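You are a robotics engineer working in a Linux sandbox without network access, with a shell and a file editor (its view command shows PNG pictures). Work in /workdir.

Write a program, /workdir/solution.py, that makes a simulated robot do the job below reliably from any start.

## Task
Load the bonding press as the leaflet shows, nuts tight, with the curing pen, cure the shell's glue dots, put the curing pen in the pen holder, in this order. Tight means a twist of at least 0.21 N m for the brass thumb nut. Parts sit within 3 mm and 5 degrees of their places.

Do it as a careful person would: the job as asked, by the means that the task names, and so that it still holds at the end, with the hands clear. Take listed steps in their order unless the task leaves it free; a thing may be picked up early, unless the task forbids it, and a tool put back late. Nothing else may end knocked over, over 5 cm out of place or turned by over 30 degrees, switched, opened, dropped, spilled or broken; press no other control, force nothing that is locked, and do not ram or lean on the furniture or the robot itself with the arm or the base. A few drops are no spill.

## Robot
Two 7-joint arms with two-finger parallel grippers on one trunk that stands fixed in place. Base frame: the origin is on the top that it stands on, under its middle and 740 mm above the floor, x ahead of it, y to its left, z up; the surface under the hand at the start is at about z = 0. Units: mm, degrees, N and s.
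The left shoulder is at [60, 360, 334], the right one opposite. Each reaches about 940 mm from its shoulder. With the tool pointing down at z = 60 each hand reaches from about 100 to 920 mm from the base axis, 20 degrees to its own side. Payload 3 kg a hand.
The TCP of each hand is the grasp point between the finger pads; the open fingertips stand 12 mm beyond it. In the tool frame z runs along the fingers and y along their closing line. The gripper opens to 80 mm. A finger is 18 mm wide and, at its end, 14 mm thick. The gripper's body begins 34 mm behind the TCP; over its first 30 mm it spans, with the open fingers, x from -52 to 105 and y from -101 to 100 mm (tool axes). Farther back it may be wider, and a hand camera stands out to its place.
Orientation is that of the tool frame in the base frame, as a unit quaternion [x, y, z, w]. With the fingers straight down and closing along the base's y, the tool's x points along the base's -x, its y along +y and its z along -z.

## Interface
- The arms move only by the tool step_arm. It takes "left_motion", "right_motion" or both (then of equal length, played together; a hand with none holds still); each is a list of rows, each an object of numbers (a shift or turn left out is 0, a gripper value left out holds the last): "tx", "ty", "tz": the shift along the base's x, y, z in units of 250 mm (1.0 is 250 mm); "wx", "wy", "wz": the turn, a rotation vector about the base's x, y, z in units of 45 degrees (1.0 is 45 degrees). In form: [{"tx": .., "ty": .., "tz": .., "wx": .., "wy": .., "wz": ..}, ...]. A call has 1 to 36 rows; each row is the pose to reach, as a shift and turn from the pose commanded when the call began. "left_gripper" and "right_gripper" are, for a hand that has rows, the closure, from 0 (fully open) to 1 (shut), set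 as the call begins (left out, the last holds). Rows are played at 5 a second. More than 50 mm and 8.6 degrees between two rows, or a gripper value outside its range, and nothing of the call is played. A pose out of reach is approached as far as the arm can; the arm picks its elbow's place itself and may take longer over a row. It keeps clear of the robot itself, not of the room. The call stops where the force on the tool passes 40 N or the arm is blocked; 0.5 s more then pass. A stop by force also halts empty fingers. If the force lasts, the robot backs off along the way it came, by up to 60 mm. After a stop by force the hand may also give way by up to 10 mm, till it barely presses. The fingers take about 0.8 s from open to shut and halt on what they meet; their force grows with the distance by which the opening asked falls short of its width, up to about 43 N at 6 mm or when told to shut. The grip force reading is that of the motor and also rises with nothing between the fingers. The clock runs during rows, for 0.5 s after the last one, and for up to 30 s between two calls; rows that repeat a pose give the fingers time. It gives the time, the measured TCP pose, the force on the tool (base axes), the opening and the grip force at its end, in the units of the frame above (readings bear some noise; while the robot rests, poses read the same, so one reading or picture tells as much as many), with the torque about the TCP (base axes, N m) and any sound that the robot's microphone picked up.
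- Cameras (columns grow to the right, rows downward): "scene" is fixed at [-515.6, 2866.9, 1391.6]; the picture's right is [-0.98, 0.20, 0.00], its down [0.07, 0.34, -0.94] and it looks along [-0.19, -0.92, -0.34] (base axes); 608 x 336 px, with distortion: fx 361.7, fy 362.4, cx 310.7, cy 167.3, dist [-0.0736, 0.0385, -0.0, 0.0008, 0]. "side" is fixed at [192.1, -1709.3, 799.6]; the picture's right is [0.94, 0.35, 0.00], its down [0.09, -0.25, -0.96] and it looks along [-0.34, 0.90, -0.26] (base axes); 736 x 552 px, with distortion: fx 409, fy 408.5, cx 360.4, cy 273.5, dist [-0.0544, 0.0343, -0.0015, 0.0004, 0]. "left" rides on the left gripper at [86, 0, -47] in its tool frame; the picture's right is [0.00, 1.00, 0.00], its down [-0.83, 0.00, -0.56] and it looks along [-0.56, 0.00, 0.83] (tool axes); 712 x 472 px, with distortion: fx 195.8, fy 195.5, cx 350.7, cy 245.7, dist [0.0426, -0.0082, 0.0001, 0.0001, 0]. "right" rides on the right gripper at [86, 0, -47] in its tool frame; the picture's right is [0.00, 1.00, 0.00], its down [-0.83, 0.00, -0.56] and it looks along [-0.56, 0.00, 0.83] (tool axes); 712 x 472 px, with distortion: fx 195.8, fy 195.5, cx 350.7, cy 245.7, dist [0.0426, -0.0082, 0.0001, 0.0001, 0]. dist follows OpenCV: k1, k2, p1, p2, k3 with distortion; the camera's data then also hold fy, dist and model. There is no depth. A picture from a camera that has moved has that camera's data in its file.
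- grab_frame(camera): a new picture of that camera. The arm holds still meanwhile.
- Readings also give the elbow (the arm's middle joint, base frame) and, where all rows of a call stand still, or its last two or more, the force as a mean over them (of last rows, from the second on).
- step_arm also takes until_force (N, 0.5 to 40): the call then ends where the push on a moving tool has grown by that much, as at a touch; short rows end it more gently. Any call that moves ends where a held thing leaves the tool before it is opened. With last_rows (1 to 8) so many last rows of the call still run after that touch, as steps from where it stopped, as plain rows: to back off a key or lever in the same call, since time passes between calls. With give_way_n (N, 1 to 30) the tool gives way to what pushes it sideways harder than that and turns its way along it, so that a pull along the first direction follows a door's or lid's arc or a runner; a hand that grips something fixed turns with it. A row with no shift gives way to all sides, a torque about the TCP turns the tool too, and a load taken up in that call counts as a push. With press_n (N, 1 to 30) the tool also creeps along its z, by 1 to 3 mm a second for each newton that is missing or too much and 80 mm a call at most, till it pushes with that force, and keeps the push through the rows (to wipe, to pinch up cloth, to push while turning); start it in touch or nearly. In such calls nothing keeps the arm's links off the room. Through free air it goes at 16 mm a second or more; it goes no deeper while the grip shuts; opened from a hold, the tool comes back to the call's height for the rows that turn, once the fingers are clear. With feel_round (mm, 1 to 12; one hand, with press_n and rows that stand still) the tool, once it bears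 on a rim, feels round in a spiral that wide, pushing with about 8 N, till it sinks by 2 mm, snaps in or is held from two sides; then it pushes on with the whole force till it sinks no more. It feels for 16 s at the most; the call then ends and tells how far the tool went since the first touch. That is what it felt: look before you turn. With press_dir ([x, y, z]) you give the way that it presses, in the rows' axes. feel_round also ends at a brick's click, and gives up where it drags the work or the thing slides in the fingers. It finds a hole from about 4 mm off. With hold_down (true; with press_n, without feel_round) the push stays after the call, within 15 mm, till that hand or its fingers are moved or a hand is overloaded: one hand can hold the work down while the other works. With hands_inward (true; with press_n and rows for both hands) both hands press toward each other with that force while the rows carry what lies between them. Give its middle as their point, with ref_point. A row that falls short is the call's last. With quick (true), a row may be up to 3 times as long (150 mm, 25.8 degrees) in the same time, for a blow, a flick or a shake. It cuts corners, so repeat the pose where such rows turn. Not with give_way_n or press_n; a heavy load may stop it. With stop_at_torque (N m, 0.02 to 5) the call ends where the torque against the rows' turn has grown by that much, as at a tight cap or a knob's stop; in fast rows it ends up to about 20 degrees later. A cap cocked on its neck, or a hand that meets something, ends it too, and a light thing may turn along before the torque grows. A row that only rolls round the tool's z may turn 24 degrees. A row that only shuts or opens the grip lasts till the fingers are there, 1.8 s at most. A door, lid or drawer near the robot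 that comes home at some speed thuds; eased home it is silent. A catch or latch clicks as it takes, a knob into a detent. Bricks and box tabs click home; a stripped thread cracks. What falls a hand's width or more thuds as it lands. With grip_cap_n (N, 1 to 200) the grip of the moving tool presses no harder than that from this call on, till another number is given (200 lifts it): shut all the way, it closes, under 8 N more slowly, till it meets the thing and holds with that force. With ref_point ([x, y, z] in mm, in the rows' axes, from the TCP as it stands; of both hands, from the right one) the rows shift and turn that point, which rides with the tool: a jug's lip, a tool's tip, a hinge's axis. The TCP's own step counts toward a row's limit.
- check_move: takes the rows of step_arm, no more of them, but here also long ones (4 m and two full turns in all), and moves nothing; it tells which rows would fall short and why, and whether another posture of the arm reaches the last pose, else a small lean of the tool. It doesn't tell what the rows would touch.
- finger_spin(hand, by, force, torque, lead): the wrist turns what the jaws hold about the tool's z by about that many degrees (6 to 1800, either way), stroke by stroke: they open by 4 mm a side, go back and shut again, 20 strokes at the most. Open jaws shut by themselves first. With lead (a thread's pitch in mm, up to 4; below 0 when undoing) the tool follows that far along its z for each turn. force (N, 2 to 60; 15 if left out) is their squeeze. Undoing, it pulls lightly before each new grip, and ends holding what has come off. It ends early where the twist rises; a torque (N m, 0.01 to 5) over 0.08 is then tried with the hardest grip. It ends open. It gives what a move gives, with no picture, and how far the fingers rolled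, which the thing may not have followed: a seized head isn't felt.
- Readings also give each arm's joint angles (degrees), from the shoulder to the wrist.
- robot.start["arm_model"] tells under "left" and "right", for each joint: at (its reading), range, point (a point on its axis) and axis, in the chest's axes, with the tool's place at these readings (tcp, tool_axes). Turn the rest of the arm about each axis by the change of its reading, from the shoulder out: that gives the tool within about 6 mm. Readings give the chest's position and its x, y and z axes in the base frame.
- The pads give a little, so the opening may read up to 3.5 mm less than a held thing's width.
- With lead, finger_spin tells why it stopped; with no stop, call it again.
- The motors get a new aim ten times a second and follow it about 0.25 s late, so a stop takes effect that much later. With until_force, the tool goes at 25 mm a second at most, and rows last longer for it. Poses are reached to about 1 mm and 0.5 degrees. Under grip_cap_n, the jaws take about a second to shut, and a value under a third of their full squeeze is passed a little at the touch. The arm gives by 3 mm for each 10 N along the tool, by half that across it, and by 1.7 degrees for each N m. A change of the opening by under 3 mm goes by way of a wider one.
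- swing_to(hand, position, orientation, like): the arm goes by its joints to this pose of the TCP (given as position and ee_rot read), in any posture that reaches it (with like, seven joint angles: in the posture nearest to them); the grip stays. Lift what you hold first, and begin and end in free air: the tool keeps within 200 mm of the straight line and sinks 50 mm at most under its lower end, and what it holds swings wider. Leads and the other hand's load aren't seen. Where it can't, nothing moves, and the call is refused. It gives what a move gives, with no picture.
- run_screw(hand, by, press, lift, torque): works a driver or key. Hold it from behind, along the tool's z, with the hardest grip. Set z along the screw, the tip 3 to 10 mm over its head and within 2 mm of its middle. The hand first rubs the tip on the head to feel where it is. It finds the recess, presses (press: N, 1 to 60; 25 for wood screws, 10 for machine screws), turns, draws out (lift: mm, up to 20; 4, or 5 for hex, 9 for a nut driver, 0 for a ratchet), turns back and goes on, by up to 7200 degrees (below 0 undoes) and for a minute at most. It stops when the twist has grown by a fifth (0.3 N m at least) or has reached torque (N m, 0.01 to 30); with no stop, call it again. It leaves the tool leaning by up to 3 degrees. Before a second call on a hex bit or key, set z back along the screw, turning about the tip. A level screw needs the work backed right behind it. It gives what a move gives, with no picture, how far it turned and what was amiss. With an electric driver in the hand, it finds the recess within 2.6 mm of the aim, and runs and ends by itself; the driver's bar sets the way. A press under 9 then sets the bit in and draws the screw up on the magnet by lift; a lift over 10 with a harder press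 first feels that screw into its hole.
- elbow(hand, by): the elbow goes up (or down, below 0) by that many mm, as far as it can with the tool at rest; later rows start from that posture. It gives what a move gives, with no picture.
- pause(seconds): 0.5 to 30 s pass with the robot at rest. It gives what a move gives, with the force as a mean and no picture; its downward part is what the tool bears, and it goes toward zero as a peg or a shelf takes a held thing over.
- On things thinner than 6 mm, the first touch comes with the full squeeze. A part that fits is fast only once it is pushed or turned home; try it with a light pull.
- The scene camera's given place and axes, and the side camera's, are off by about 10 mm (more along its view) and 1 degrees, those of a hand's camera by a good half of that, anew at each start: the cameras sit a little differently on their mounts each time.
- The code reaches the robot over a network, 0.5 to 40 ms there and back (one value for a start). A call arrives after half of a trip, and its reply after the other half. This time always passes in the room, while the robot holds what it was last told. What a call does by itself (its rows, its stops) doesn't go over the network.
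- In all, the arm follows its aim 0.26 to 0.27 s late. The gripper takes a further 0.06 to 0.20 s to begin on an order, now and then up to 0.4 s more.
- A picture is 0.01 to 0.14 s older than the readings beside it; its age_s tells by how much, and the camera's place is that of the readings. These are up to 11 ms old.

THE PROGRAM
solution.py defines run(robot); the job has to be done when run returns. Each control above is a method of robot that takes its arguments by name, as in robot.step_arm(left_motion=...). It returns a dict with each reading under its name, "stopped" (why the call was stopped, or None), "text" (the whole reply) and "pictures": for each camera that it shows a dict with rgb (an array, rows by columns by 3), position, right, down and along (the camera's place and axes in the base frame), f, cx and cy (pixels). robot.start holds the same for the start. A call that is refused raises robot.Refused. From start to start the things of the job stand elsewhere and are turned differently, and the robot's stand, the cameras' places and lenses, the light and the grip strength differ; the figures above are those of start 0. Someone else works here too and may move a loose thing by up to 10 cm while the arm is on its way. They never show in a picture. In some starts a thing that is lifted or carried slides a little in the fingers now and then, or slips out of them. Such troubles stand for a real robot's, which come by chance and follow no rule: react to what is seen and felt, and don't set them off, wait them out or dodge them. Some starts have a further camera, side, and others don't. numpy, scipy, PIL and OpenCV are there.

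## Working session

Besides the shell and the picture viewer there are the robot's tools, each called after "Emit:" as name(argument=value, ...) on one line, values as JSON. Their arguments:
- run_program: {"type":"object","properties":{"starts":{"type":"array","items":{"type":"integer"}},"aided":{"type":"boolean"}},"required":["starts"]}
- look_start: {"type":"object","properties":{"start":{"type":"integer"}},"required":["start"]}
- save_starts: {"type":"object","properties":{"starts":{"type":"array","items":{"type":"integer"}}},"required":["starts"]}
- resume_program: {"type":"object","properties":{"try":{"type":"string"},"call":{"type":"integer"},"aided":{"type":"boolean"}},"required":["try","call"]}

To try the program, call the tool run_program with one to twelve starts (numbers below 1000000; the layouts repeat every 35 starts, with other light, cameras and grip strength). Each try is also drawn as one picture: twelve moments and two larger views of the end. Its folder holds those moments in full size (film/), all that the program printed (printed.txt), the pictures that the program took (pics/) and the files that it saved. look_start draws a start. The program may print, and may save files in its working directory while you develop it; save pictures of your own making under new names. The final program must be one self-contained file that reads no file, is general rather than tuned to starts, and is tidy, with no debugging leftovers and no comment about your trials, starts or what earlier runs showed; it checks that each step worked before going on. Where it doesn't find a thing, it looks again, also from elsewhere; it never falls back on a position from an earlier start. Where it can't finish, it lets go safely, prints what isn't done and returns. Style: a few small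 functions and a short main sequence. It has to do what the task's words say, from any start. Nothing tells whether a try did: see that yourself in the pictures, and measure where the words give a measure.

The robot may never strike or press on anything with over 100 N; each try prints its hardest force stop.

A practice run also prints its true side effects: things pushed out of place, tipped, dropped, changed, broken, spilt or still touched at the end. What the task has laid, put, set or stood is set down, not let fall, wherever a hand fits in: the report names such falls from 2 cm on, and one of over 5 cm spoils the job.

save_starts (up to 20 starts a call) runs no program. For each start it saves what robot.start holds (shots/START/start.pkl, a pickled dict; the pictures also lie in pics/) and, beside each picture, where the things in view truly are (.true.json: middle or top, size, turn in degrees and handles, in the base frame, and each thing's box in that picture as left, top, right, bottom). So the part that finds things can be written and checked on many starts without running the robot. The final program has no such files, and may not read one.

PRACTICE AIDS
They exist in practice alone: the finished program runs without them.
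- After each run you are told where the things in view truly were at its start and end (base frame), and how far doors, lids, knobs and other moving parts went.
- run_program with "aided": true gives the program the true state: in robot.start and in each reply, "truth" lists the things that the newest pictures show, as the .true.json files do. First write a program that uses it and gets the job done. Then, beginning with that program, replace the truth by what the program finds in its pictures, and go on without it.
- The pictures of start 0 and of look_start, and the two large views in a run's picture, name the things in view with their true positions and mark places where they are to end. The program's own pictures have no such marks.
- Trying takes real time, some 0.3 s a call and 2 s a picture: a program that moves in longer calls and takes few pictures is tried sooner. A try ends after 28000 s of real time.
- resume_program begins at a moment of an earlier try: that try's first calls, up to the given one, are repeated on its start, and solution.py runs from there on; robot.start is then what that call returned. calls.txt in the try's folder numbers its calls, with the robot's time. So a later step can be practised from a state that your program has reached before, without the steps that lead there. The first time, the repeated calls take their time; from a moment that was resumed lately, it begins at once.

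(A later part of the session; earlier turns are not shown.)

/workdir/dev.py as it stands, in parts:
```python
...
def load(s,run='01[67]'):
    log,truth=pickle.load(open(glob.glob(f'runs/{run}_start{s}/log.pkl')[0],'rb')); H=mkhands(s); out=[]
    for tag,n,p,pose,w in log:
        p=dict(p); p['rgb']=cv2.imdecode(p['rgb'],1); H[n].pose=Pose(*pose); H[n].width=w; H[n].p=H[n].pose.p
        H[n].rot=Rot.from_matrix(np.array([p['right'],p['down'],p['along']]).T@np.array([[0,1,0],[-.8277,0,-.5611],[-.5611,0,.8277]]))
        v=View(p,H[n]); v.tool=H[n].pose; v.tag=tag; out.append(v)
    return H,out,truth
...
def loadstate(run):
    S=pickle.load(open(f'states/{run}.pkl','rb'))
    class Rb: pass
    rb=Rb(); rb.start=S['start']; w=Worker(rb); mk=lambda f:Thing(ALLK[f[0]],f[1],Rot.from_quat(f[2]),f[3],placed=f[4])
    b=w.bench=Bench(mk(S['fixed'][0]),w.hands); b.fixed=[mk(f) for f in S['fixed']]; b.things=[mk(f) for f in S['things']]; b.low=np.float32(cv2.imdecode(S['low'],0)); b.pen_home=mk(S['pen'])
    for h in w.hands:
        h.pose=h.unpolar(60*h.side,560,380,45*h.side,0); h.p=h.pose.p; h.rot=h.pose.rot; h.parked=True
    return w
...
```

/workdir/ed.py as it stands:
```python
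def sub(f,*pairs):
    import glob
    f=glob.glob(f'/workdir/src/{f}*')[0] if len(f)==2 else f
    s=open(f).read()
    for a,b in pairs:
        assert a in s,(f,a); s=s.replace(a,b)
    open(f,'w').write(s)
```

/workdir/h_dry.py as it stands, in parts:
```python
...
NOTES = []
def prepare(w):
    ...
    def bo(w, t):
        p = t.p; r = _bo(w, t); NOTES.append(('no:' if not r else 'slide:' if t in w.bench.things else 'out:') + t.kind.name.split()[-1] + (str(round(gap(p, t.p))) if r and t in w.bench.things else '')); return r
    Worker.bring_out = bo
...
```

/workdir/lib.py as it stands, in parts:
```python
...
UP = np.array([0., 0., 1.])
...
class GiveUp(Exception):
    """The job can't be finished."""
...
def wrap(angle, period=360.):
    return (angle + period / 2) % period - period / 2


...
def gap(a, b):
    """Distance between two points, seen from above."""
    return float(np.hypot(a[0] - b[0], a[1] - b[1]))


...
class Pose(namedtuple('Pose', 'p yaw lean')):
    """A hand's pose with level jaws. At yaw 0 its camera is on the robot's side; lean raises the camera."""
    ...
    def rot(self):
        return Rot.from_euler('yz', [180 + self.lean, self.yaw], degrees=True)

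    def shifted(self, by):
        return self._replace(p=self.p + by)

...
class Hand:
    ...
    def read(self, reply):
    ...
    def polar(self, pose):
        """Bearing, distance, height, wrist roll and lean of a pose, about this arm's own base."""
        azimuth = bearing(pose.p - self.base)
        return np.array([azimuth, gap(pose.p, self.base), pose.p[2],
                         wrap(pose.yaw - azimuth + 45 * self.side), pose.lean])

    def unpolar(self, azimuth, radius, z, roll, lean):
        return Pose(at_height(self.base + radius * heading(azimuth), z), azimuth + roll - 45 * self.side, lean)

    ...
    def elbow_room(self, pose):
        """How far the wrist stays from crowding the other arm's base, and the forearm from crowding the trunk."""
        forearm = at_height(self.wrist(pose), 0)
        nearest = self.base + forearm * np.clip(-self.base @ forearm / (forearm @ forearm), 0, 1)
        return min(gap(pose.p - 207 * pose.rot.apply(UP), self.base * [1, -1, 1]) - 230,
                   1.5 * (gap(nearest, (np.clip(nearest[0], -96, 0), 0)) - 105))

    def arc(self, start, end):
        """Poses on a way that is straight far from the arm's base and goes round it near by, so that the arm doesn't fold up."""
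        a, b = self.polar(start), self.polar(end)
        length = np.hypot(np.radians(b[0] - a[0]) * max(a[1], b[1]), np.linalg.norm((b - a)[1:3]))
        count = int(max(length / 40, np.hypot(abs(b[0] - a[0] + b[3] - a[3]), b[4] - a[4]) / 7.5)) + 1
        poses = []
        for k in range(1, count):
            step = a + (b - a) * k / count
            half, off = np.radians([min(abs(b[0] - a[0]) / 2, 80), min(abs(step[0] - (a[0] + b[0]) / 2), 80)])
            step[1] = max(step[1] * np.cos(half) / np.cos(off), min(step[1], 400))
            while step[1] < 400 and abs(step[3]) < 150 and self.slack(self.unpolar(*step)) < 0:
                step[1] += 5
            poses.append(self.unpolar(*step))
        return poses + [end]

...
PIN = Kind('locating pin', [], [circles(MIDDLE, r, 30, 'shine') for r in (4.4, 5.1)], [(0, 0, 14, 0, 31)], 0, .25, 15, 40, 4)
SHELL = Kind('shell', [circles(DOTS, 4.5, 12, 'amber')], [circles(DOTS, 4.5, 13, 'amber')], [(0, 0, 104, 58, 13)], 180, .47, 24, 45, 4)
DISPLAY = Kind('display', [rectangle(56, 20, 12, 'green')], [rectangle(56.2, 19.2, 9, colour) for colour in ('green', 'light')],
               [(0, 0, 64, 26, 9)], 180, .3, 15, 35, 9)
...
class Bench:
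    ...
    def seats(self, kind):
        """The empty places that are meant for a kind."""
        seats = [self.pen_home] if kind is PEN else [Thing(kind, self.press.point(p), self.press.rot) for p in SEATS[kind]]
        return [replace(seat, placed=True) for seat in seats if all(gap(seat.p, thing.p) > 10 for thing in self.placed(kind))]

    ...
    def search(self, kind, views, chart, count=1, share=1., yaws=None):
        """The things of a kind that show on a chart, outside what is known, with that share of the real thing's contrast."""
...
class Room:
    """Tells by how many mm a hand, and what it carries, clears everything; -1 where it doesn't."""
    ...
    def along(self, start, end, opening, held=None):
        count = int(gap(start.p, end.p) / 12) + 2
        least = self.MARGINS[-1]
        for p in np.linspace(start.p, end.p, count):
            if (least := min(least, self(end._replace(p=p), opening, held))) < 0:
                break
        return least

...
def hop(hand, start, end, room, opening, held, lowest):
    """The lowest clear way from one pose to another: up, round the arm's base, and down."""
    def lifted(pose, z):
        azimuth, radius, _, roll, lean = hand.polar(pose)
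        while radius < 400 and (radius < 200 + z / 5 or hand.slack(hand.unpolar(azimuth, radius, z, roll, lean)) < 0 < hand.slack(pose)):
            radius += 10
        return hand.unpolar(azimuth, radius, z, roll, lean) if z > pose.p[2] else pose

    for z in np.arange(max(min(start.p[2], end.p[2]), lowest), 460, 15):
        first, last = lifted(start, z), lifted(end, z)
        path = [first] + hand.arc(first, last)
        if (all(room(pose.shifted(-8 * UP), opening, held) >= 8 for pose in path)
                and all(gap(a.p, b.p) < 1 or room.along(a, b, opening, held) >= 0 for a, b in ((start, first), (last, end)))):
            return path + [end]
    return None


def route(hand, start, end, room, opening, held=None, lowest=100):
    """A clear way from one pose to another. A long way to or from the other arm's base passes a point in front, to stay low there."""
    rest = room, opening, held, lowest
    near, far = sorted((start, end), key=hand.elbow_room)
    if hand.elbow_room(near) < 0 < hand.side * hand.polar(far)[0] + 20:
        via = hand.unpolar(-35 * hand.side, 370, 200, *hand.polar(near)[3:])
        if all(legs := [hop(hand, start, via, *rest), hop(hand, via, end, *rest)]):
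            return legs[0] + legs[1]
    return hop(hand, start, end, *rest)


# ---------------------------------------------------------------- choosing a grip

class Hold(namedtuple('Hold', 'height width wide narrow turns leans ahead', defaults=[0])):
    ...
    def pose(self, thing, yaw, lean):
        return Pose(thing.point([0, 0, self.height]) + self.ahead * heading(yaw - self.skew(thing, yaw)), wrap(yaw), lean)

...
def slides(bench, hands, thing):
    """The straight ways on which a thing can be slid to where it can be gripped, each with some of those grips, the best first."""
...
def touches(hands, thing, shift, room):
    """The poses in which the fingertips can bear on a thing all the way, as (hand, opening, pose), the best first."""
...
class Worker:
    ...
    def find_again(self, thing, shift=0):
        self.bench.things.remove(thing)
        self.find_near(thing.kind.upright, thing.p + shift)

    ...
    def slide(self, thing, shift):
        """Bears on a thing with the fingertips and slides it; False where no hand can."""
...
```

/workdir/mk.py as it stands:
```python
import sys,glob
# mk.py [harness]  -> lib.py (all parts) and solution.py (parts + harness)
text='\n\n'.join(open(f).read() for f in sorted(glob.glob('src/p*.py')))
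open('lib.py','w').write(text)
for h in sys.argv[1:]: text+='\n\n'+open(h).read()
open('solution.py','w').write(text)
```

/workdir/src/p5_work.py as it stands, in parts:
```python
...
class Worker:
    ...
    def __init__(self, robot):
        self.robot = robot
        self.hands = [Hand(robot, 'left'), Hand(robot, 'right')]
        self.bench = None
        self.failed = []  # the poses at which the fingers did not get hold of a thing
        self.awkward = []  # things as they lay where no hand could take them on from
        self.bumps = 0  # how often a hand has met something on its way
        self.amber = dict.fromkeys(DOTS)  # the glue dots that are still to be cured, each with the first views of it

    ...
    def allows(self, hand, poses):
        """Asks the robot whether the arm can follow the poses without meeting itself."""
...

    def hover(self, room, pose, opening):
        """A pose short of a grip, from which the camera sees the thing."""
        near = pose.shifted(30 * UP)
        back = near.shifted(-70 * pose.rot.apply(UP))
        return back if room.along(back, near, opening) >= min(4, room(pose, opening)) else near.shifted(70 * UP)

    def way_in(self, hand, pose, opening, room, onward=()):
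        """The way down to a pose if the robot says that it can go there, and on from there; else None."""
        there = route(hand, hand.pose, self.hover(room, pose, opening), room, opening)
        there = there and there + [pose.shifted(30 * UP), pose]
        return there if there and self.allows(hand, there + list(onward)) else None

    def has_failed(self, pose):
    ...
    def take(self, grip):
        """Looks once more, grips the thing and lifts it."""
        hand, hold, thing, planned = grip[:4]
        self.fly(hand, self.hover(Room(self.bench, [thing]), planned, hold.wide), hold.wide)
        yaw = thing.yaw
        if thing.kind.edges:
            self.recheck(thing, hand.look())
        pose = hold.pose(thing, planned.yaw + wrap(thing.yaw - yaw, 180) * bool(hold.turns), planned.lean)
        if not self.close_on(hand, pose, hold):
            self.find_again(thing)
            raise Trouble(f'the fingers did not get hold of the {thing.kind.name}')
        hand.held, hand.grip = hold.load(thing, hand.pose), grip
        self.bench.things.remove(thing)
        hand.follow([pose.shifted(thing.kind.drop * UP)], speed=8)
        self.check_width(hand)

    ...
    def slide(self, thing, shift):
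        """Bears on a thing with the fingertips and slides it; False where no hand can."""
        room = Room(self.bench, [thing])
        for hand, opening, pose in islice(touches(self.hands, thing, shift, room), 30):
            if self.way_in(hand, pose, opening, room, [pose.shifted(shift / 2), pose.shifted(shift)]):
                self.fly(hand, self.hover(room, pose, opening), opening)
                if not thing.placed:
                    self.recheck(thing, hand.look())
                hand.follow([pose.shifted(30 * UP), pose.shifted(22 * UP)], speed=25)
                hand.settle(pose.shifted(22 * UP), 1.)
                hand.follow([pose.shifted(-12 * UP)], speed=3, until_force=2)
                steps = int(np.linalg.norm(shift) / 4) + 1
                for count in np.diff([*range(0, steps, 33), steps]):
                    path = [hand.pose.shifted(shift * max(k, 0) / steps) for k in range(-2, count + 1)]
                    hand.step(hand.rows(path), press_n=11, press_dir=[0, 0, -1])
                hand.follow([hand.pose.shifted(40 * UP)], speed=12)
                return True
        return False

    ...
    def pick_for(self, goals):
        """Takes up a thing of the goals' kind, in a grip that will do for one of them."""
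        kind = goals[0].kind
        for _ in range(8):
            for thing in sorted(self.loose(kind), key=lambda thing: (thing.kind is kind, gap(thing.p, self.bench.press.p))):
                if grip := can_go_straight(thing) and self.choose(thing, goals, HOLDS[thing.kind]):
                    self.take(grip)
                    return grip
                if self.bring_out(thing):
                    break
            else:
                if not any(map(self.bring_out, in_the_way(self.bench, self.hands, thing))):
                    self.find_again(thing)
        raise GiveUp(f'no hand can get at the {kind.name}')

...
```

```bash
cd /workdir && python - <<'E'
from ed import sub
sub('p5',("""        for hand, opening, pose in islice(touches(self.hands, thing, shift, room), 30):
            if self.way_in(hand, pose, opening, room, [pose.shifted(shift / 2), pose.shifted(shift)]):""",
"""        for hand, opening, pose in islice(touches(self.hands, thing, shift, room), 200):
            if self.way_in(hand, pose, opening, room, [pose.shifted(shift / 2), pose.shifted(shift)]):"""),
("""        there = route(hand, hand.pose, self.hover(room, pose, opening), room, opening)
        there = there and there + [pose.shifted(30 * UP), pose]
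        return there if there and self.allows(hand, there + list(onward)) else None
""","""        key = hand, *np.round([*hand.joints, *pose.p, pose.yaw, pose.lean, opening])
        if key not in self.ways:
            there = route(hand, hand.pose, self.hover(room, pose, opening), room, opening)
            there = there and there + [pose.shifted(30 * UP), pose]
            self.ways[key] = there if there and self.allows(hand, there) else None
        there = self.ways[key]
        return there if there and (not onward or self.allows(hand, there + onward)) else None
"""),
("""        self.bumps = 0  #""","""        self.ways = {}  # the ways to poses that the robot has been asked about
        self.bumps = 0  #"""),
("""        for _ in range(8):
            for thing in sorted(self.loose""","""        for _ in range(8):
            self.ways.clear()
            for thing in sorted(self.loose"""))
E
./todo 4 21; grep -n "ways" src/p5_work.py
```

```text
27:        self.ways = {}  # the ways to poses that the robot has been asked about
212:        if key not in self.ways:
215:            self.ways[key] = there if there and self.allows(hand, there) else None
216:        there = self.ways[key]
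418:            for shift, ways in slides(self.bench, self.hands, thing)[:40]:
419:                if any(self.way_in(hand, pose, hold.wide, room) for _, hand, hold, pose in ways) and self.slide(thing, shift):
428:            self.ways.clear()
```

Emit:
run_program(starts=[32,33], aided=true)

```text
start 32: the program ran to its end; ended at 1536 s after 2061 calls; force stops 0; side effects: none; picture: runs/049_start32/film.png
truly, at the start (base frame, mm): locating pin middle [376.0, 51.0, 16.0], turned -106.0 degrees; locating pin middle [484.0, 122.0, 16.0], turned 7.0 degrees; locating pin middle [211.0, -161.0, 16.0], turned 114.0 degrees; grey cover shell middle [93.0, 132.0, 7.0], turned -142.0 degrees; green display middle [430.0, -240.0, 5.0], turned -27.0 degrees; cover glass middle [524.0, 35.0, 2.0], turned -95.0 degrees; black pressure plate middle [249.0, -527.0, 23.0], turned 64.0 degrees; brass thumb nut middle [403.0, -480.0, 7.0], turned -24.0 degrees; brass thumb nut middle [412.0, -337.0, 7.0], turned -20.0 degrees; curing pen middle [390.0, -620.0, 67.0], turned -90.0 degrees; pen holder top [390.0, -620.0, 6.0], turned -90.0 degrees; leaflet middle [621.0, -279.0, 133.0], turned -85.0 degrees
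truly, at the end (base frame, mm): locating pin middle [376.0, 51.0, 16.0], turned -106.0 degrees; locating pin middle [484.0, 122.0, 16.0], turned 7.0 degrees; grey cover shell middle [93.0, 132.0, 7.0], turned -142.0 degrees; green display middle [430.0, -240.0, 5.0], turned -27.0 degrees; cover glass middle [524.0, 35.0, 2.0], turned -95.0 degrees; black pressure plate middle [249.0, -527.0, 23.0], turned 64.0 degrees; brass thumb nut middle [403.0, -480.0, 7.0], turned -24.0 degrees; brass thumb nut middle [412.0, -337.0, 7.0], turned -20.0 degrees; curing pen middle [390.0, -620.0, 67.0], turned -90.0 degrees; pen holder top [390.0, -620.0, 6.0], turned -90.0 degrees
4 no:display no:display no:display no:display no:display no:display no:display no:display FAIL <display [  8.6 240.1   0. ] y61.5 s0.70 m0.00> 2055 1451s

start 33: the program ran to its end; ended at 103 s after 87 calls; force stops 0; side effects: none; picture: runs/049_start33/film.png
truly, at the start (base frame, mm): locating pin middle [344.0, 437.0, 16.0], turned 80.0 degrees; locating pin middle [306.0, 577.0, 16.0], turned 34.0 degrees; locating pin middle [440.0, 444.0, 16.0], turned 123.0 degrees; grey cover shell middle [410.0, 343.0, 7.0], turned -136.0 degrees; green display middle [462.0, 626.0, 5.0], turned 179.0 degrees; cover glass middle [455.0, 530.0, 16.0], turned -90.0 degrees; black pressure plate middle [228.0, 9.0, 23.0], turned 172.0 degrees; brass thumb nut middle [388.0, -6.0, 7.0], turned 17.0 degrees; brass thumb nut middle [402.0, 165.0, 7.0], turned 30.0 degrees; curing pen middle [390.0, -120.0, 67.0], turned -90.0 degrees; pen holder top [390.0, -120.0, 6.0], turned -90.0 degrees; leaflet middle [631.0, 310.0, 133.0], turned -80.0 degrees
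truly, at the end (base frame, mm): locating pin middle [344.0, 437.0, 16.0], turned 80.0 degrees; locating pin middle [306.0, 577.0, 16.0], turned 34.0 degrees; locating pin middle [440.0, 444.0, 16.0], turned 123.0 degrees; grey cover shell middle [410.0, 343.0, 7.0], turned -136.0 degrees; green display middle [462.0, 626.0, 5.0], turned 179.0 degrees; cover glass middle [455.0, 530.0, 16.0], turned -90.0 degrees; black pressure plate middle [228.0, 9.0, 23.0], turned 172.0 degrees; brass thumb nut middle [388.0, -6.0, 7.0], turned 17.0 degrees; brass thumb nut middle [402.0, 165.0, 7.0], turned 30.0 degrees; curing pen middle [390.0, -120.0, 67.0], turned -90.0 degrees; pen holder top [390.0, -120.0, 6.0], turned -90.0 degrees; green valve middle [385.0, -820.0, 24.0], turned -90.0 degrees; blue valve middle [385.0, -875.0, 24.0], turned -90.0 degrees; yellow valve middle [385.0, -930.0, 24.0], turned -90.0 degrees; throttle plate middle [290.0, -820.0, 6.0], turned -90.0 degrees; throttle plate middle [290.0, -875.0, 6.0], turned -90.0 degrees
21 out:shell slide:display130 out:display slide:glass70 out:glass out:nut 81 83s
```

```bash
cd /workdir && grep slide runs/049_start32/log.txt | head -14 | cut -c1-140; python -u - <<E
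from dev import *
import re
from collections import Counter
C=pickle.load(open('runs/049_start32/checks4.pkl','rb'))
seen=set(); cnt=Counter()
for n,j,P,text in C:
    e=Pose(*P[-1])
    if gap(e.p,(8,240))>150: continue
    key=(n,*e.p.round(),round(e.yaw),e.lean)
    if key in seen: continue
    seen.add(key)
    m=re.search(r'\(row (\d+): (.*?);',text)
    ok='every row' in text
    cnt[n,ok]+=1
    if e.p[2]>20 and (ok or (n=='right' and e.lean<0 and 55<wrap(e.yaw)<95 and e.p[0]>15)):
        k=int(m[1])-1 if m else -1
        print(n[0],e.p.round(),round(wrap(e.yaw)),e.lean,'OK' if ok else f'{k+1}/{len(P)} {Pose(*P[k]).p.round()} {round(wrap(P[k][1]))} {m[2][-22:]}')
print(cnt)
E
```

```text
   16  slide <display [  8.6 240.1   0. ] y61.5 s0.70 m0.00> [ 70.7 -70.7   0. ]
   16  slide <display [  8.6 240.1   0. ] y61.5 s0.70 m0.00> [  -0. -100.    0.]
   16  slide <display [  8.6 240.1   0. ] y61.5 s0.70 m0.00> [ 25.9 -96.6   0. ]
   16  slide <display [  8.6 240.1   0. ] y61.5 s0.70 m0.00> [ 49.5 -49.5   0. ]
   16  slide <display [  8.6 240.1   0. ] y61.5 s0.70 m0.00> [ 60.6 -35.    0. ]
   16  slide <display [  8.6 240.1   0. ] y61.5 s0.70 m0.00> [ 96.6 -25.9   0. ]
   16  slide <display [  8.6 240.1   0. ] y61.5 s0.70 m0.00> [ 86.6 -50.    0. ]
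   16  slide <display [  8.6 240.1   0. ] y61.5 s0.70 m0.00> [100.   0.   0.]
   16  slide <display [  8.6 240.1   0. ] y61.5 s0.70 m0.00> [ 50.  -86.6   0. ]
   16  slide <display [  8.6 240.1   0. ] y61.5 s0.70 m0.00> [ 35.  -60.6   0. ]
   16  slide <display [  8.6 240.1   0. ] y61.5 s0.70 m0.00> [  -0. -130.    0.]
   16  slide <display [  8.6 240.1   0. ] y61.5 s0.70 m0.00> [  33.6 -125.6    0. ]
   16  slide <display [  8.6 240.1   0. ] y61.5 s0.70 m0.00> [ 70.7 -70.7   0. ]
   16  slide <display [  8.6 240.1   0. ] y61.5 s0.70 m0.00> [  -0. -100.    0.]
r [ 56. 242.  22.] 84 -10 34/36 [ 55. 230. 121.] 84 uld meet the other arm
r [ 24. 226.  22.] 91 -10 34/36 [ 24. 214. 151.] 91 uld meet the other arm
r [ 36. 242.  23.] 84 -20 33/36 [ 69. 187. 224.] 80  meet the robot's body
r [ 35. 245.  23.] 91 -20 34/36 [ 36. 221. 224.] 91 uld meet the other arm
r [ 36. 240.  22.] 76 -10 34/36 [ 34. 229. 121.] 76 uld meet the other arm
r [ 56. 236.  22.] 76 -10 34/36 [ 53. 224. 121.] 76 uld meet the other arm
r [ 25. 216.  22.] 69 -10 34/36 [ 20. 204. 331.] 69 uld meet the other arm
Counter({('right', False): 234, ('right', True): 12})
```

```bash
cd /workdir && python - <<'E'
from ed import sub
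sub('p1',("""    def arc(self, start, end):""","""    def is_cramped(self, pose):
        \"\"\"Whether the wrist has to stay below the other arm's shoulder.\"\"\"
        return self.elbow_room(pose) < -85

    def arc(self, start, end):"""))
sub('p4',("""    for z in np.arange(max(min(start.p[2], end.p[2]), lowest), 460, 15):""","""    if hand.is_cramped(start) or hand.is_cramped(end):
        ramp = hand.arc(start, end)
        if all(room.along(a, b, opening, held) >= 2 for a, b in zip([start] + ramp, ramp)):
            return ramp
    for z in np.arange(max(min(start.p[2], end.p[2]), lowest), 460, 15):"""),
("""    if hand.elbow_room(near) < 0 < hand.side * hand.polar(far)[0] + 20:""",
"""    if hand.elbow_room(near) < 0 < hand.side * hand.polar(far)[0] + 20 or hand.is_cramped(near) and gap(near.p, far.p) > 120:"""))
s=open('src/p5_work.py').read()
s=s.replace("self.hover(room,","hover(hand, room,").replace("self.hover(Room(","hover(hand, Room(")
a=s.index("    def hover("); b=s.index("    def way_in(")
s=s[:a]+s[b:]
open('src/p5_work.py','w').write(s)
sub('p4',("""# ---------------------------------------------------------------- choosing a grip
""","""def hover(hand, room, pose, opening):
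    \"\"\"A pose short of a grip, from which the camera sees the thing.\"\"\"
    near, more = pose.shifted(30 * UP), 20 if hand.is_cramped(pose) else 70
    back = near.shifted(-more * pose.rot.apply(UP))
    return back if room.along(back, near, opening) >= min(4, room(pose, opening)) else near.shifted(more * UP)


# ---------------------------------------------------------------- choosing a grip
"""))
sub('h_dry.py',("""        p = t.p; r = _bo(w, t);""","""        if NOTES[-2:] == ['no:' + t.kind.name.split()[-1]] * 2: raise GiveUp('x')
        p = t.p; r = _bo(w, t);"""))
E
grep -n "hover" src/*.py | cut -c1-150; ./todo 4 21
```

```text
src/p4_plan.py:98:def hover(hand, room, pose, opening):
src/p5_work.py:207:            there = route(hand, hand.pose, hover(hand, room, pose, opening), room, opening)
src/p5_work.py:266:        self.fly(hand, hover(hand, Room(self.bench, [thing]), planned, hold.wide), hold.wide)
src/p5_work.py:354:                self.fly(hand, hover(hand, room, pose, opening), opening)
```

Emit:
run_program(starts=[32,33], aided=true)

```text
start 32: the program ran to its end; ended at 455 s after 551 calls; force stops 0; side effects: none; picture: runs/050_start32/film.png
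truly, at the start (base frame, mm): locating pin middle [376.0, 51.0, 16.0], turned -106.0 degrees; locating pin middle [484.0, 122.0, 16.0], turned 7.0 degrees; locating pin middle [211.0, -161.0, 16.0], turned 114.0 degrees; grey cover shell middle [93.0, 132.0, 7.0], turned -142.0 degrees; green display middle [430.0, -240.0, 5.0], turned -27.0 degrees; cover glass middle [524.0, 35.0, 2.0], turned -95.0 degrees; black pressure plate middle [249.0, -527.0, 23.0], turned 64.0 degrees; brass thumb nut middle [403.0, -480.0, 7.0], turned -24.0 degrees; brass thumb nut middle [412.0, -337.0, 7.0], turned -20.0 degrees; curing pen middle [390.0, -620.0, 67.0], turned -90.0 degrees; pen holder top [390.0, -620.0, 6.0], turned -90.0 degrees; leaflet middle [621.0, -279.0, 133.0], turned -85.0 degrees
truly, at the end (base frame, mm): locating pin middle [376.0, 51.0, 16.0], turned -106.0 degrees; locating pin middle [484.0, 122.0, 16.0], turned 7.0 degrees; grey cover shell middle [93.0, 132.0, 7.0], turned -142.0 degrees; green display middle [430.0, -240.0, 5.0], turned -27.0 degrees; cover glass middle [524.0, 35.0, 2.0], turned -95.0 degrees; black pressure plate middle [249.0, -527.0, 23.0], turned 64.0 degrees; brass thumb nut middle [403.0, -480.0, 7.0], turned -24.0 degrees; brass thumb nut middle [412.0, -337.0, 7.0], turned -20.0 degrees; curing pen middle [390.0, -620.0, 67.0], turned -90.0 degrees; pen holder top [390.0, -620.0, 6.0], turned -90.0 degrees
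4 no:display no:display FAIL <display [  8.6 240.1   0. ] y61.5 s0.70 m0.00> 545 425s

start 33: the program ran to its end; ended at 104 s after 87 calls; force stops 0; side effects: none; picture: runs/050_start33/film.png
truly, at the start (base frame, mm): locating pin middle [344.0, 437.0, 16.0], turned 80.0 degrees; locating pin middle [306.0, 577.0, 16.0], turned 34.0 degrees; locating pin middle [440.0, 444.0, 16.0], turned 123.0 degrees; grey cover shell middle [410.0, 343.0, 7.0], turned -136.0 degrees; green display middle [462.0, 626.0, 5.0], turned 179.0 degrees; cover glass middle [455.0, 530.0, 16.0], turned -90.0 degrees; black pressure plate middle [228.0, 9.0, 23.0], turned 172.0 degrees; brass thumb nut middle [388.0, -6.0, 7.0], turned 17.0 degrees; brass thumb nut middle [402.0, 165.0, 7.0], turned 30.0 degrees; curing pen middle [390.0, -120.0, 67.0], turned -90.0 degrees; pen holder top [390.0, -120.0, 6.0], turned -90.0 degrees; leaflet middle [631.0, 310.0, 133.0], turned -80.0 degrees
truly, at the end (base frame, mm): locating pin middle [344.0, 437.0, 16.0], turned 80.0 degrees; locating pin middle [306.0, 577.0, 16.0], turned 34.0 degrees; locating pin middle [440.0, 444.0, 16.0], turned 123.0 degrees; grey cover shell middle [410.0, 343.0, 7.0], turned -136.0 degrees; green display middle [462.0, 626.0, 5.0], turned 179.0 degrees; cover glass middle [455.0, 530.0, 16.0], turned -90.0 degrees; black pressure plate middle [228.0, 9.0, 23.0], turned 172.0 degrees; brass thumb nut middle [388.0, -6.0, 7.0], turned 17.0 degrees; brass thumb nut middle [402.0, 165.0, 7.0], turned 30.0 degrees; curing pen middle [390.0, -120.0, 67.0], turned -90.0 degrees; pen holder top [390.0, -120.0, 6.0], turned -90.0 degrees; green valve middle [385.0, -820.0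, 24.0], turned -90.0 degrees; blue valve middle [385.0, -875.0, 24.0], turned -90.0 degrees; yellow valve middle [385.0, -930.0, 24.0], turned -90.0 degrees; throttle plate middle [290.0, -820.0, 6.0], turned -90.0 degrees; throttle plate middle [290.0, -875.0, 6.0], turned -90.0 degrees
21 out:shell slide:display130 out:display slide:glass70 out:glass out:nut 81 84s
```

```bash
cd /workdir && grep slide runs/050_start32/log.txt | head -24 | cut -c60-140 | tr '\n' ' '; cat > t_chk.py <<'E'
from dev import *
import re
from collections import Counter
C=pickle.load(open(sys.argv[1],'rb'))
seen=set(); cnt=Counter()
for n,j,P,text in C:
    e=Pose(*P[-1])
    if gap(e.p,(8,240))>150: continue
    key=(n,*e.p.round(),round(e.yaw),e.lean,len(P))
    if key in seen: continue
    seen.add(key)
    m=re.search(r'\(row (\d+): (.*?);',text)
    ok='every row' in text
    cnt[n,ok]+=1
    if (ok or e.p[2]>20 and (n=='right' and e.lean<0 and 55<wrap(e.yaw)<95 and e.p[0]>15)):
        k=int(m[1])-1 if m else -1
        print(n[0],e.p.round(),round(wrap(e.yaw)),e.lean,'OK' if ok else f'{k+1}/{len(P)} {Pose(*P[k]).p.round()} {round(wrap(P[k][1]))} {m[2][-22:]}')
print(cnt)
E
python t_chk.py runs/050_start32/checks4.pkl
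```

```text
> [ 70.7 -70.7   0. ] > [  -0. -100.    0.] > [ 25.9 -96.6   0. ] > [ 49.5 -49.5   0. ] > [ 60.6 -35.    0. ] > [ 96.6 -25.9   0. ] > [ 86.6 -50.    0. ] > [100.   0.   0.] > [ 50.  -86.6   0. ] > [ 35.  -60.6   0. ] > [  -0. -130.    0.] > [  33.6 -125.6    0. ] > [ 70.7 -70.7   0. ] > [  -0. -100.    0.] > [ 25.9 -96.6   0. ] > [ 49.5 -49.5   0. ] > [ 60.6 -35.    0. ] > [ 96.6 -25.9   0. ] > [ 86.6 -50.    0. ] > [100.   0.   0.] > [ 50.  -86.6   0. ] > [ 35.  -60.6   0. ] > [  -0. -130.    0.] > [  33.6 -125.6    0. ] r [ 72. 176.  16.] 99 0 OK
r [  9. 150.  16.] 23 20 OK
r [ 32. 153.  16.] -157 -10 OK
r [ 51. 198.  16.] 99 -10 OK
r [ 56. 242.  22.] 84 -10 34/36 [ 55. 230. 121.] 84 uld meet the other arm
r [ 61. 210.  16.] 99 -10 OK
r [ 24. 226.  22.] 91 -10 34/36 [ 24. 223. 115.] 91 uld meet the other arm
r [ 36. 242.  23.] 84 -20 34/36 [ 35. 235. 205.] 84 uld meet the other arm
r [ 35. 245.  23.] 91 -20 34/36 [ 36. 238. 205.] 91 uld meet the other arm
r [ 36. 240.  22.] 76 -10 34/36 [ 36. 237. 115.] 76 uld meet the other arm
r [ 56. 236.  22.] 76 -10 34/36 [ 53. 224. 121.] 76 uld meet the other arm
r [ 87. 201.  16.] 81 -10 OK
r [ 95. 211.  16.] 81 -10 OK
r [ 90. 224.  16.] 81 -20 OK
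r [ 25. 216.  22.] 69 -10 33/36 [ 60. 182. 325.] 65 uld meet the other arm
r [ 62. 178.  16.] 99 0 OK
r [ 47. 204.  16.] 99 -10 OK
r [ 17. 136.  16.] 23 30 OK
r [ 48. 140.  16.] -157 -10 OK
Counter({('right', False): 238, ('right', True): 12})
```

```bash
cd /workdir && python mk.py h_log.py && python -u - <<E
from dev import *
w=loadstate(4); b=w.bench; t=[t for t in b.things if t.kind is DISPLAY][0]
b.things = [x for x in b.things if x.kind not in (PIN, SHELL)] + b.seats(PIN) + b.seats(SHELL); room = Room(b, [t])
h=w.hands[1]
for hand,op,pose in touches([h],t,np.array([48,-13,0.]),room):
    if pose.lean>=0 or not 55<wrap(pose.yaw)<95: continue
    hv=hover(h,room,pose,op); r=route(h,h.pose,hv,room,op)
    via=h.unpolar(35,370,200,*h.polar(hv)[3:]); ramp=h.arc(via,hv)
    print(op,pose.p.round(),round(wrap(pose.yaw)),pose.lean,'el',round(h.elbow_room(pose)),round(h.elbow_room(hv)),hv.p.round(),[int(p.p[2]) for p in r[-5:]] if r else None,[room.along(a,c,op) for a,c in zip([via]+ramp,ramp)])
E
```

```text
0 [ -3. 226.  22.] 91 -10 el -128 -129 [ -3. 222.  72.] [295, 295, 295, 295, 72] [12, 12, 12, 12, 12, 12, 12, 12, 12, 12, 8, 0, -1, -1, 4, 4, 12]
40 [ 24. 226.  22.] 91 -10 el -102 -102 [ 24. 223.  72.] [130, 125, 120, 115, 72] [12, 12, 12, 12, 12, 12, 12, 12, 12, 12, 12, 12, 0, -1, 4, 4, 12]
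80 [ 44. 227.  22.] 91 -10 el -82 -82 [ 44. 215. 121.] [136, 131, 126, 121, 121] [12, 12, 12, 12, 12, 12, 12, 12, 12, 12, 12, 12, 12, 8, 12, 12]
0 [ -2. 226.  22.] 84 -10 el -132 -133 [ -3. 222.  72.] [325, 325, 325, 325, 72] [12, 12, 12, 12, 12, 12, 12, 12, 12, 12, 8, 4, 0, 2, 0, 2, 12]
40 [ 25. 223.  22.] 84 -10 el -106 -106 [ 24. 219.  72.] [118, 112, 106, 100, 72] [12, 12, 12, 12, 12, 12, 12, 12, 12, 12, 12, 12, 4, -1, 4, 2, 12]
80 [ 45. 221.  22.] 84 -10 el -86 -87 [ 44. 217.  72.] [143, 138, 134, 130, 72] [12, 12, 12, 12, 12, 12, 12, 12, 12, 12, 12, 12, -1, -1, -1, 12]
80 [ 44. 225.  23.] 91 -20 el -82 -82 [ 45. 201. 119.] [269, 269, 269, 269, 119] [12, 12, 12, 12, 12, 12, 12, 12, 12, 12, -1, -1, -1, -1, -1]
0 [ -1. 226.  22.] 76 -10 el -135 -136 [ -2. 222.  72.] [340, 340, 340, 340, 72] [12, 12, 12, 12, 12, 12, 12, 12, 12, 12, 12, 12, 4, -1, -1, 2, 12]
40 [ 24. 224.  23.] 91 -20 el -103 -103 [ 24. 217.  72.] [250, 250, 250, 250, 72] [12, 12, 12, 12, 12, 12, 12, 12, 12, 8, 0, -1, -1, -1, -1, -1]
0 [ -3. 223.  23.] 91 -20 el -131 -132 [ -3. 217.  72.] None [12, 12, 12, 12, 12, 12, 12, 12, 12, 12, -1, -1, -1, -1, -1, -1, -1]
40 [ 25. 219.  22.] 76 -10 el -110 -111 [ 24. 216.  72.] [104, 96, 88, 80, 72] [12, 12, 12, 12, 12, 12, 12, 12, 12, 12, 12, 12, 4, 4, 4, 12]
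80 [ 44. 215.  22.] 76 -10 el -91 -92 [ 44. 211.  72.] [130, 125, 120, 115, 72] [12, 12, 12, 12, 12, 12, 12, 12, 12, 12, 12, 12, -1, -1, 0, 2]
80 [ 44. 218.  23.] 84 -20 el -90 -91 [ 44. 212.  72.] [235, 235, 235, 235, 72] [12, 12, 12, 12, 12, 12, 12, 12, 12, 8, -1, -1, -1, -1, -1, -1]
40 [ 24. 221.  23.] 84 -20 el -111 -112 [ 24. 214.  72.] [325, 325, 325, 325, 72] [12, 12, 12, 12, 12, 12, 12, 12, 12, 4, -1, -1, -1, -1, -1, -1]
0 [ -2. 223.  23.] 84 -20 el -138 -140 [ -3. 217.  72.] None [12, 12, 12, 12, 12, 12, 12, 12, 12, 4, -1, -1, -1, -1, -1, -1, -1]
0 [ -2. 223.  23.] 76 -20 el -145 -148 [ -3. 217.  72.] None [12, 12, 12, 12, 12, 12, 12, 12, 12, -1, -1, -1, -1, -1, -1, -1, -1]
40 [ 24. 217.  23.] 76 -20 el -119 -121 [ 23. 210.  72.] [355, 355, 355, 355, 72] [12, 12, 12, 12, 12, 12, 12, 12, 12, -1, -1, -1, -1, -1, -1, -1]
0 [  8. 244.  23.] 91 -20 el -117 -118 [  9. 238.  72.] [235, 235, 235, 235, 72] [12, 12, 12, 12, 12, 12, 12, 12, 12, 12, 8, -1, -1, -1, -1, -1, -1, 8]
0 [  9. 244.  23.] 84 -20 el -124 -125 [  8. 238.  72.] [220, 220, 220, 220, 72] [12, 12, 12, 12, 12, 12, 12, 12, 12, 12, 4, -1, -1, -1, -1, -1, -1, 12]
40 [ 36. 242.  23.] 84 -20 el -98 -99 [ 35. 235.  72.] [205, 205, 205, 205, 72] [12, 12, 12, 12, 12, 12, 12, 12, 12, 8, 4, -1, -1, -1, -1, -1, 12]
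80 [ 56. 240.  23.] 84 -20 el -78 -81 [ 53. 216. 119.] [209, 209, 209, 209, 119] [12, 12, 12, 12, 12, 12, 12, 12, 12, 12, 4, -1, -1, -1, 0, 8]
40 [-30. 225.  22.] 91 -10 el -155 -155 [-30. 222.  72.] [340, 340, 340, 340, 72] [12, 12, 12, 12, 12, 12, 12, 12, 12, 12, 8, -1, -1, -1, -1, -1, -1, 12]
40 [ 36. 238.  23.] 76 -20 el -105 -107 [ 34. 231.  72.] [179, 178, 176, 175, 72] [12, 12, 12, 12, 12, 12, 12, 12, 12, 12, 0, -1, -1, -1, -1, -1, 12]
80 [ 55. 233.  23.] 76 -20 el -86 -88 [ 54. 227.  72.] [155, 151, 148, 145, 72] [12, 12, 12, 12, 12, 12, 12, 12, 12, 4, 0, -1, -1, -1, -1, 4]
40 [-29. 229.  22.] 84 -10 el -157 -157 [-29. 225.  72.] [340, 340, 340, 340, 72] [12, 12, 12, 12, 12, 12, 12, 12, 12, 12, 8, 2, -1, -1, -1, -1, 0, 12]
40 [-28. 232.  22.] 76 -10 el -157 -157 [-28. 229.  72.] [340, 340, 340, 340, 72] [12, 12, 12, 12, 12, 12, 12, 12, 12, 12, 12, 8, 2, -1, -1, -1, 2, 12]
0 [ -0. 225.  22.] 69 -10 el -138 -140 [ -2. 222.  72.] [340, 340, 340, 340, 72] [12, 12, 12, 12, 12, 12, 12, 12, 12, 12, 12, 8, -1, -1, -1, 2, 8]
40 [-29. 226.  23.] 84 -20 el -156 -156 [-30. 219.  72.] None [12, 12, 12, 12, 12, 12, 12, 12, 12, 4, -1, -1, -1, -1, -1, -1, -1, -1]
40 [-30. 223.  23.] 91 -20 el -157 -157 [-30. 216.  72.] None [12, 12, 12, 12, 12, 12, 12, 12, 12, 12, -1, -1, -1, -1, -1, -1, -1, -1]
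40 [ 35. 234.  23.] 69 -20 el -114 -117 [ 33. 228.  72.] [155, 151, 148, 145, 72] [12, 12, 12, 12, 12, 12, 12, 12, 12, 12, 2, -1, -1, -1, -1, 2, 12]
40 [-28. 230.  23.] 76 -20 el -155 -154 [-30. 223.  72.] None [12, 12, 12, 12, 12, 12, 12, 12, 12, -1, -1, -1, -1, -1, -1, -1, -1, -1]
80 [-50. 225.  22.] 91 -10 el -154 -154 [-50. 221.  72.] [340, 340, 340, 340, 72] [12, 12, 12, 12, 12, 12, 12, 12, 12, 12, 8, -1, -1, -1, -1, -1, -1, -1, 12]
40 [-27. 233.  23.] 69 -20 el -154 -153 [-29. 226.  72.] [355, 355, 355, 355, 72] [12, 12, 12, 12, 12, 12, 12, 12, 12, 0, -1, -1, -1, -1, -1, -1, -1, -1]
80 [-49. 231.  22.] 84 -10 el -154 -154 [-49. 227.  72.] [340, 340, 340, 340, 72] [12, 12, 12, 12, 12, 12, 12, 12, 12, 12, 12, 0, -1, -1, -1, -1, -1, 0, 12]
80 [-49. 228.  23.] 84 -20 el -152 -151 [-50. 221.  72.] None [12, 12, 12, 12, 12, 12, 12, 12, 12, 4, -1, -1, -1, -1, -1, -1, -1, -1, -1]
80 [-50. 222.  23.] 91 -20 el -153 -153 [-50. 215.  72.] None [12, 12, 12, 12, 12, 12, 12, 12, 12, 8, -1, -1, -1, -1, -1, -1, -1, -1]
40 [-19. 244.  23.] 91 -20 el -144 -145 [-18. 237.  72.] None [12, 12, 12, 12, 12, 12, 12, 12, 12, 12, 4, -1, -1, -1, -1, -1, -1, 4]
40 [ 35. 245.  23.] 91 -20 el -90 -90 [ 36. 238.  72.] [205, 205, 205, 205, 72] [12, 12, 12, 12, 12, 12, 12, 12, 12, 8, 2, -1, -1, -1, -1, -1, 8]
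40 [ 36. 240.  22.] 76 -10 el -97 -98 [ 36. 237.  72.] [130, 125, 120, 115, 72] [12, 12, 12, 12, 12, 12, 12, 12, 12, 12, 12, 4, -1, -1, 4, 2, 4]
80 [ 56. 236.  22.] 76 -10 el -79 -82 [ 53. 224. 121.] [136, 131, 126, 121, 121] [12, 12, 12, 12, 12, 12, 12, 12, 12, 12, 12, 12, 12, 12, 12, 12]
80 [ 55. 230.  22.] 69 -10 el -84 -89 [ 50. 218. 121.] [140, 136, 131, 126, 121] [12, 12, 12, 12, 12, 12, 12, 12, 12, 12, 12, 12, 12, 12, 12, 12]
0 [ 10. 244.  23.] 76 -20 el -131 -133 [  8. 238.  72.] [325, 325, 325, 325, 72] [12, 12, 12, 12, 12, 12, 12, 12, 12, 12, 0, -1, -1, -1, -1, -1, 2, 12]
80 [-39. 243.  23.] 91 -20 el -156 -156 [-38. 236.  72.] None [12, 12, 12, 12, 12, 12, 12, 12, 12, 12, 4, -1, -1, -1, -1, -1, -1, -1, 0]
80 [-48. 234.  23.] 76 -20 el -151 -150 [-49. 228.  72.] None [12, 12, 12, 12, 12, 12, 12, 12, 12, 0, -1, -1, -1, -1, -1, -1, -1, -1, 0]
40 [-26. 235.  22.] 69 -10 el -157 -157 [-27. 232.  72.] [340, 340, 340, 340, 72] [12, 12, 12, 12, 12, 12, 12, 12, 12, 12, 12, 8, -1, -1, -1, -1, 4, 8]
80 [-47. 237.  22.] 76 -10 el -154 -153 [-48. 233.  72.] [340, 340, 340, 340, 72] [12, 12, 12, 12, 12, 12, 12, 12, 12, 12, 12, 8, 2, -1, -1, -1, -1, 4, 4]
```

```bash
cd /workdir && python - <<'E'
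from ed import sub
sub('p5',("""            for shift, ways in slides(self.bench, self.hands, thing)[:40]:
                if any(self.way_in(hand, pose, hold.wide, room) for _, hand, hold, pose in ways) and self.slide(thing, shift):
                    self.find_again(thing, shift * .7)
                    return True
""","""            for share, (shift, ways) in product((1, .5), slides(self.bench, self.hands, thing)[:40]):
                if any(self.way_in(hand, pose, hold.wide, room) for _, hand, hold, pose in ways) and self.slide(thing, share * shift):
                    self.find_again(thing, .7 * share * shift)
                    return True
"""))
E
python mk.py h_log.py
```

```text
(no output)
```

Emit:
run_program(starts=[39,66], aided=true)

```text
start 39: the program ran to its end; ended at 1289 s after 677 calls; force stops 0; side effects: none; picture: runs/051_start39/film.png
truly, at the start (base frame, mm): locating pin middle [314.0, 59.0, 16.0], turned 78.0 degrees; locating pin middle [354.0, 55.0, 16.0], turned -117.0 degrees; locating pin middle [349.0, 93.0, 16.0], turned 68.0 degrees; grey cover shell middle [294.0, 218.0, 7.0], turned -136.0 degrees; green display middle [8.0, 241.0, 5.0], turned -119.0 degrees; cover glass middle [360.0, 335.0, 16.0], turned -75.0 degrees; black pressure plate middle [189.0, -153.0, 23.0], turned -112.0 degrees; brass thumb nut middle [378.0, -218.0, 7.0], turned 66.0 degrees; brass thumb nut middle [313.0, -73.0, 7.0], turned 154.0 degrees; curing pen middle [290.0, -320.0, 67.0], turned -90.0 degrees; pen holder top [290.0, -320.0, 6.0], turned -90.0 degrees; leaflet middle [536.0, 36.0, 133.0], turned -96.0 degrees
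truly, at the end (base frame, mm): grey cover shell middle [175.0, 50.0, 70.0], turned 91.0 degrees; cover glass middle [175.0, 50.0, 79.0], turned -89.0 degrees; black pressure plate middle [174.0, 51.0, 103.0], turned -90.0 degrees; brass thumb nut middle [175.0, -28.0, 106.0], turned -108.0 degrees; brass thumb nut middle [175.0, 128.0, 106.0], turned 50.0 degrees; curing pen middle [290.0, -320.0, 67.0], turned -90.0 degrees; pen holder top [290.0, -320.0, 6.0], turned -90.0 degrees; green valve middle [285.0, -1020.0, 24.0], turned -90.0 degrees; blue valve middle [285.0, -1075.0, 24.0], turned -90.0 degrees; throttle plate middle [190.0, -1020.0, 6.0], turned -90.0 degrees
Trying again: the thumb nut slipped out of the fingers

start 66: the program ran to its end; ended at 1481 s after 724 calls; force stops 1, the hardest at 40 N; side effects: none; picture: runs/051_start66/film.png
truly, at the start (base frame, mm): locating pin middle [446.0, 114.0, 16.0], turned 14.0 degrees; locating pin middle [620.0, 323.0, 16.0], turned -62.0 degrees; locating pin middle [493.0, 123.0, 16.0], turned 15.0 degrees; locating pin middle [520.0, -54.0, 16.0], turned 8.0 degrees; grey cover shell middle [371.0, 489.0, 7.0], turned -73.0 degrees; green display middle [326.0, 394.0, 5.0], turned 6.0 degrees; cover glass middle [418.0, 306.0, 4.0], turned -70.0 degrees; black pressure plate middle [237.0, -160.0, 23.0], turned 127.0 degrees; brass thumb nut middle [411.0, 38.0, 7.0], turned -150.0 degrees; brass thumb nut middle [397.0, 177.0, 7.0], turned 15.0 degrees; curing pen middle [390.0, -270.0, 67.0], turned -90.0 degrees; pen holder top [390.0, -270.0, 6.0], turned -90.0 degrees; leaflet middle [653.0, 73.0, 133.0], turned -87.0 degrees
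truly, at the end (base frame, mm): locating pin middle [238.0, 136.0, 70.0], turned 55.0 degrees; locating pin middle [238.0, 64.0, 70.0], turned -52.0 degrees; locating pin middle [312.0, 136.0, 70.0], turned 106.0 degrees; locating pin middle [312.0, 64.0, 70.0], turned 68.0 degrees; grey cover shell middle [274.0, 101.0, 70.0], turned -90.0 degrees; cover glass middle [275.0, 100.0, 79.0], turned -90.0 degrees; black pressure plate middle [275.0, 100.0, 103.0], turned 90.0 degrees; brass thumb nut middle [275.0, 22.0, 106.0], turned -125.0 degrees; brass thumb nut middle [275.0, 178.0, 106.0], turned -113.0 degrees; curing pen middle [389.0, -270.0, 67.0], turned -89.0 degrees; pen holder top [390.0, -270.0, 6.0], turned -90.0 degrees; green valve middle [385.0, -970.0, 24.0], turned -90.0 degrees; throttle plate middle [290.0, -970.0, 6.0], turned -90.0 degrees; blue valve middle [385.0, -1025.0, 24.0], turned -90.0 degrees; throttle plate middle [290.0, -1025.0, 6.0], turned -90.0 degrees; yellow valve middle [385.0, -1080.0, 24.0], turned -90.0 degrees
Trying again: the locating pin is not where it was
```

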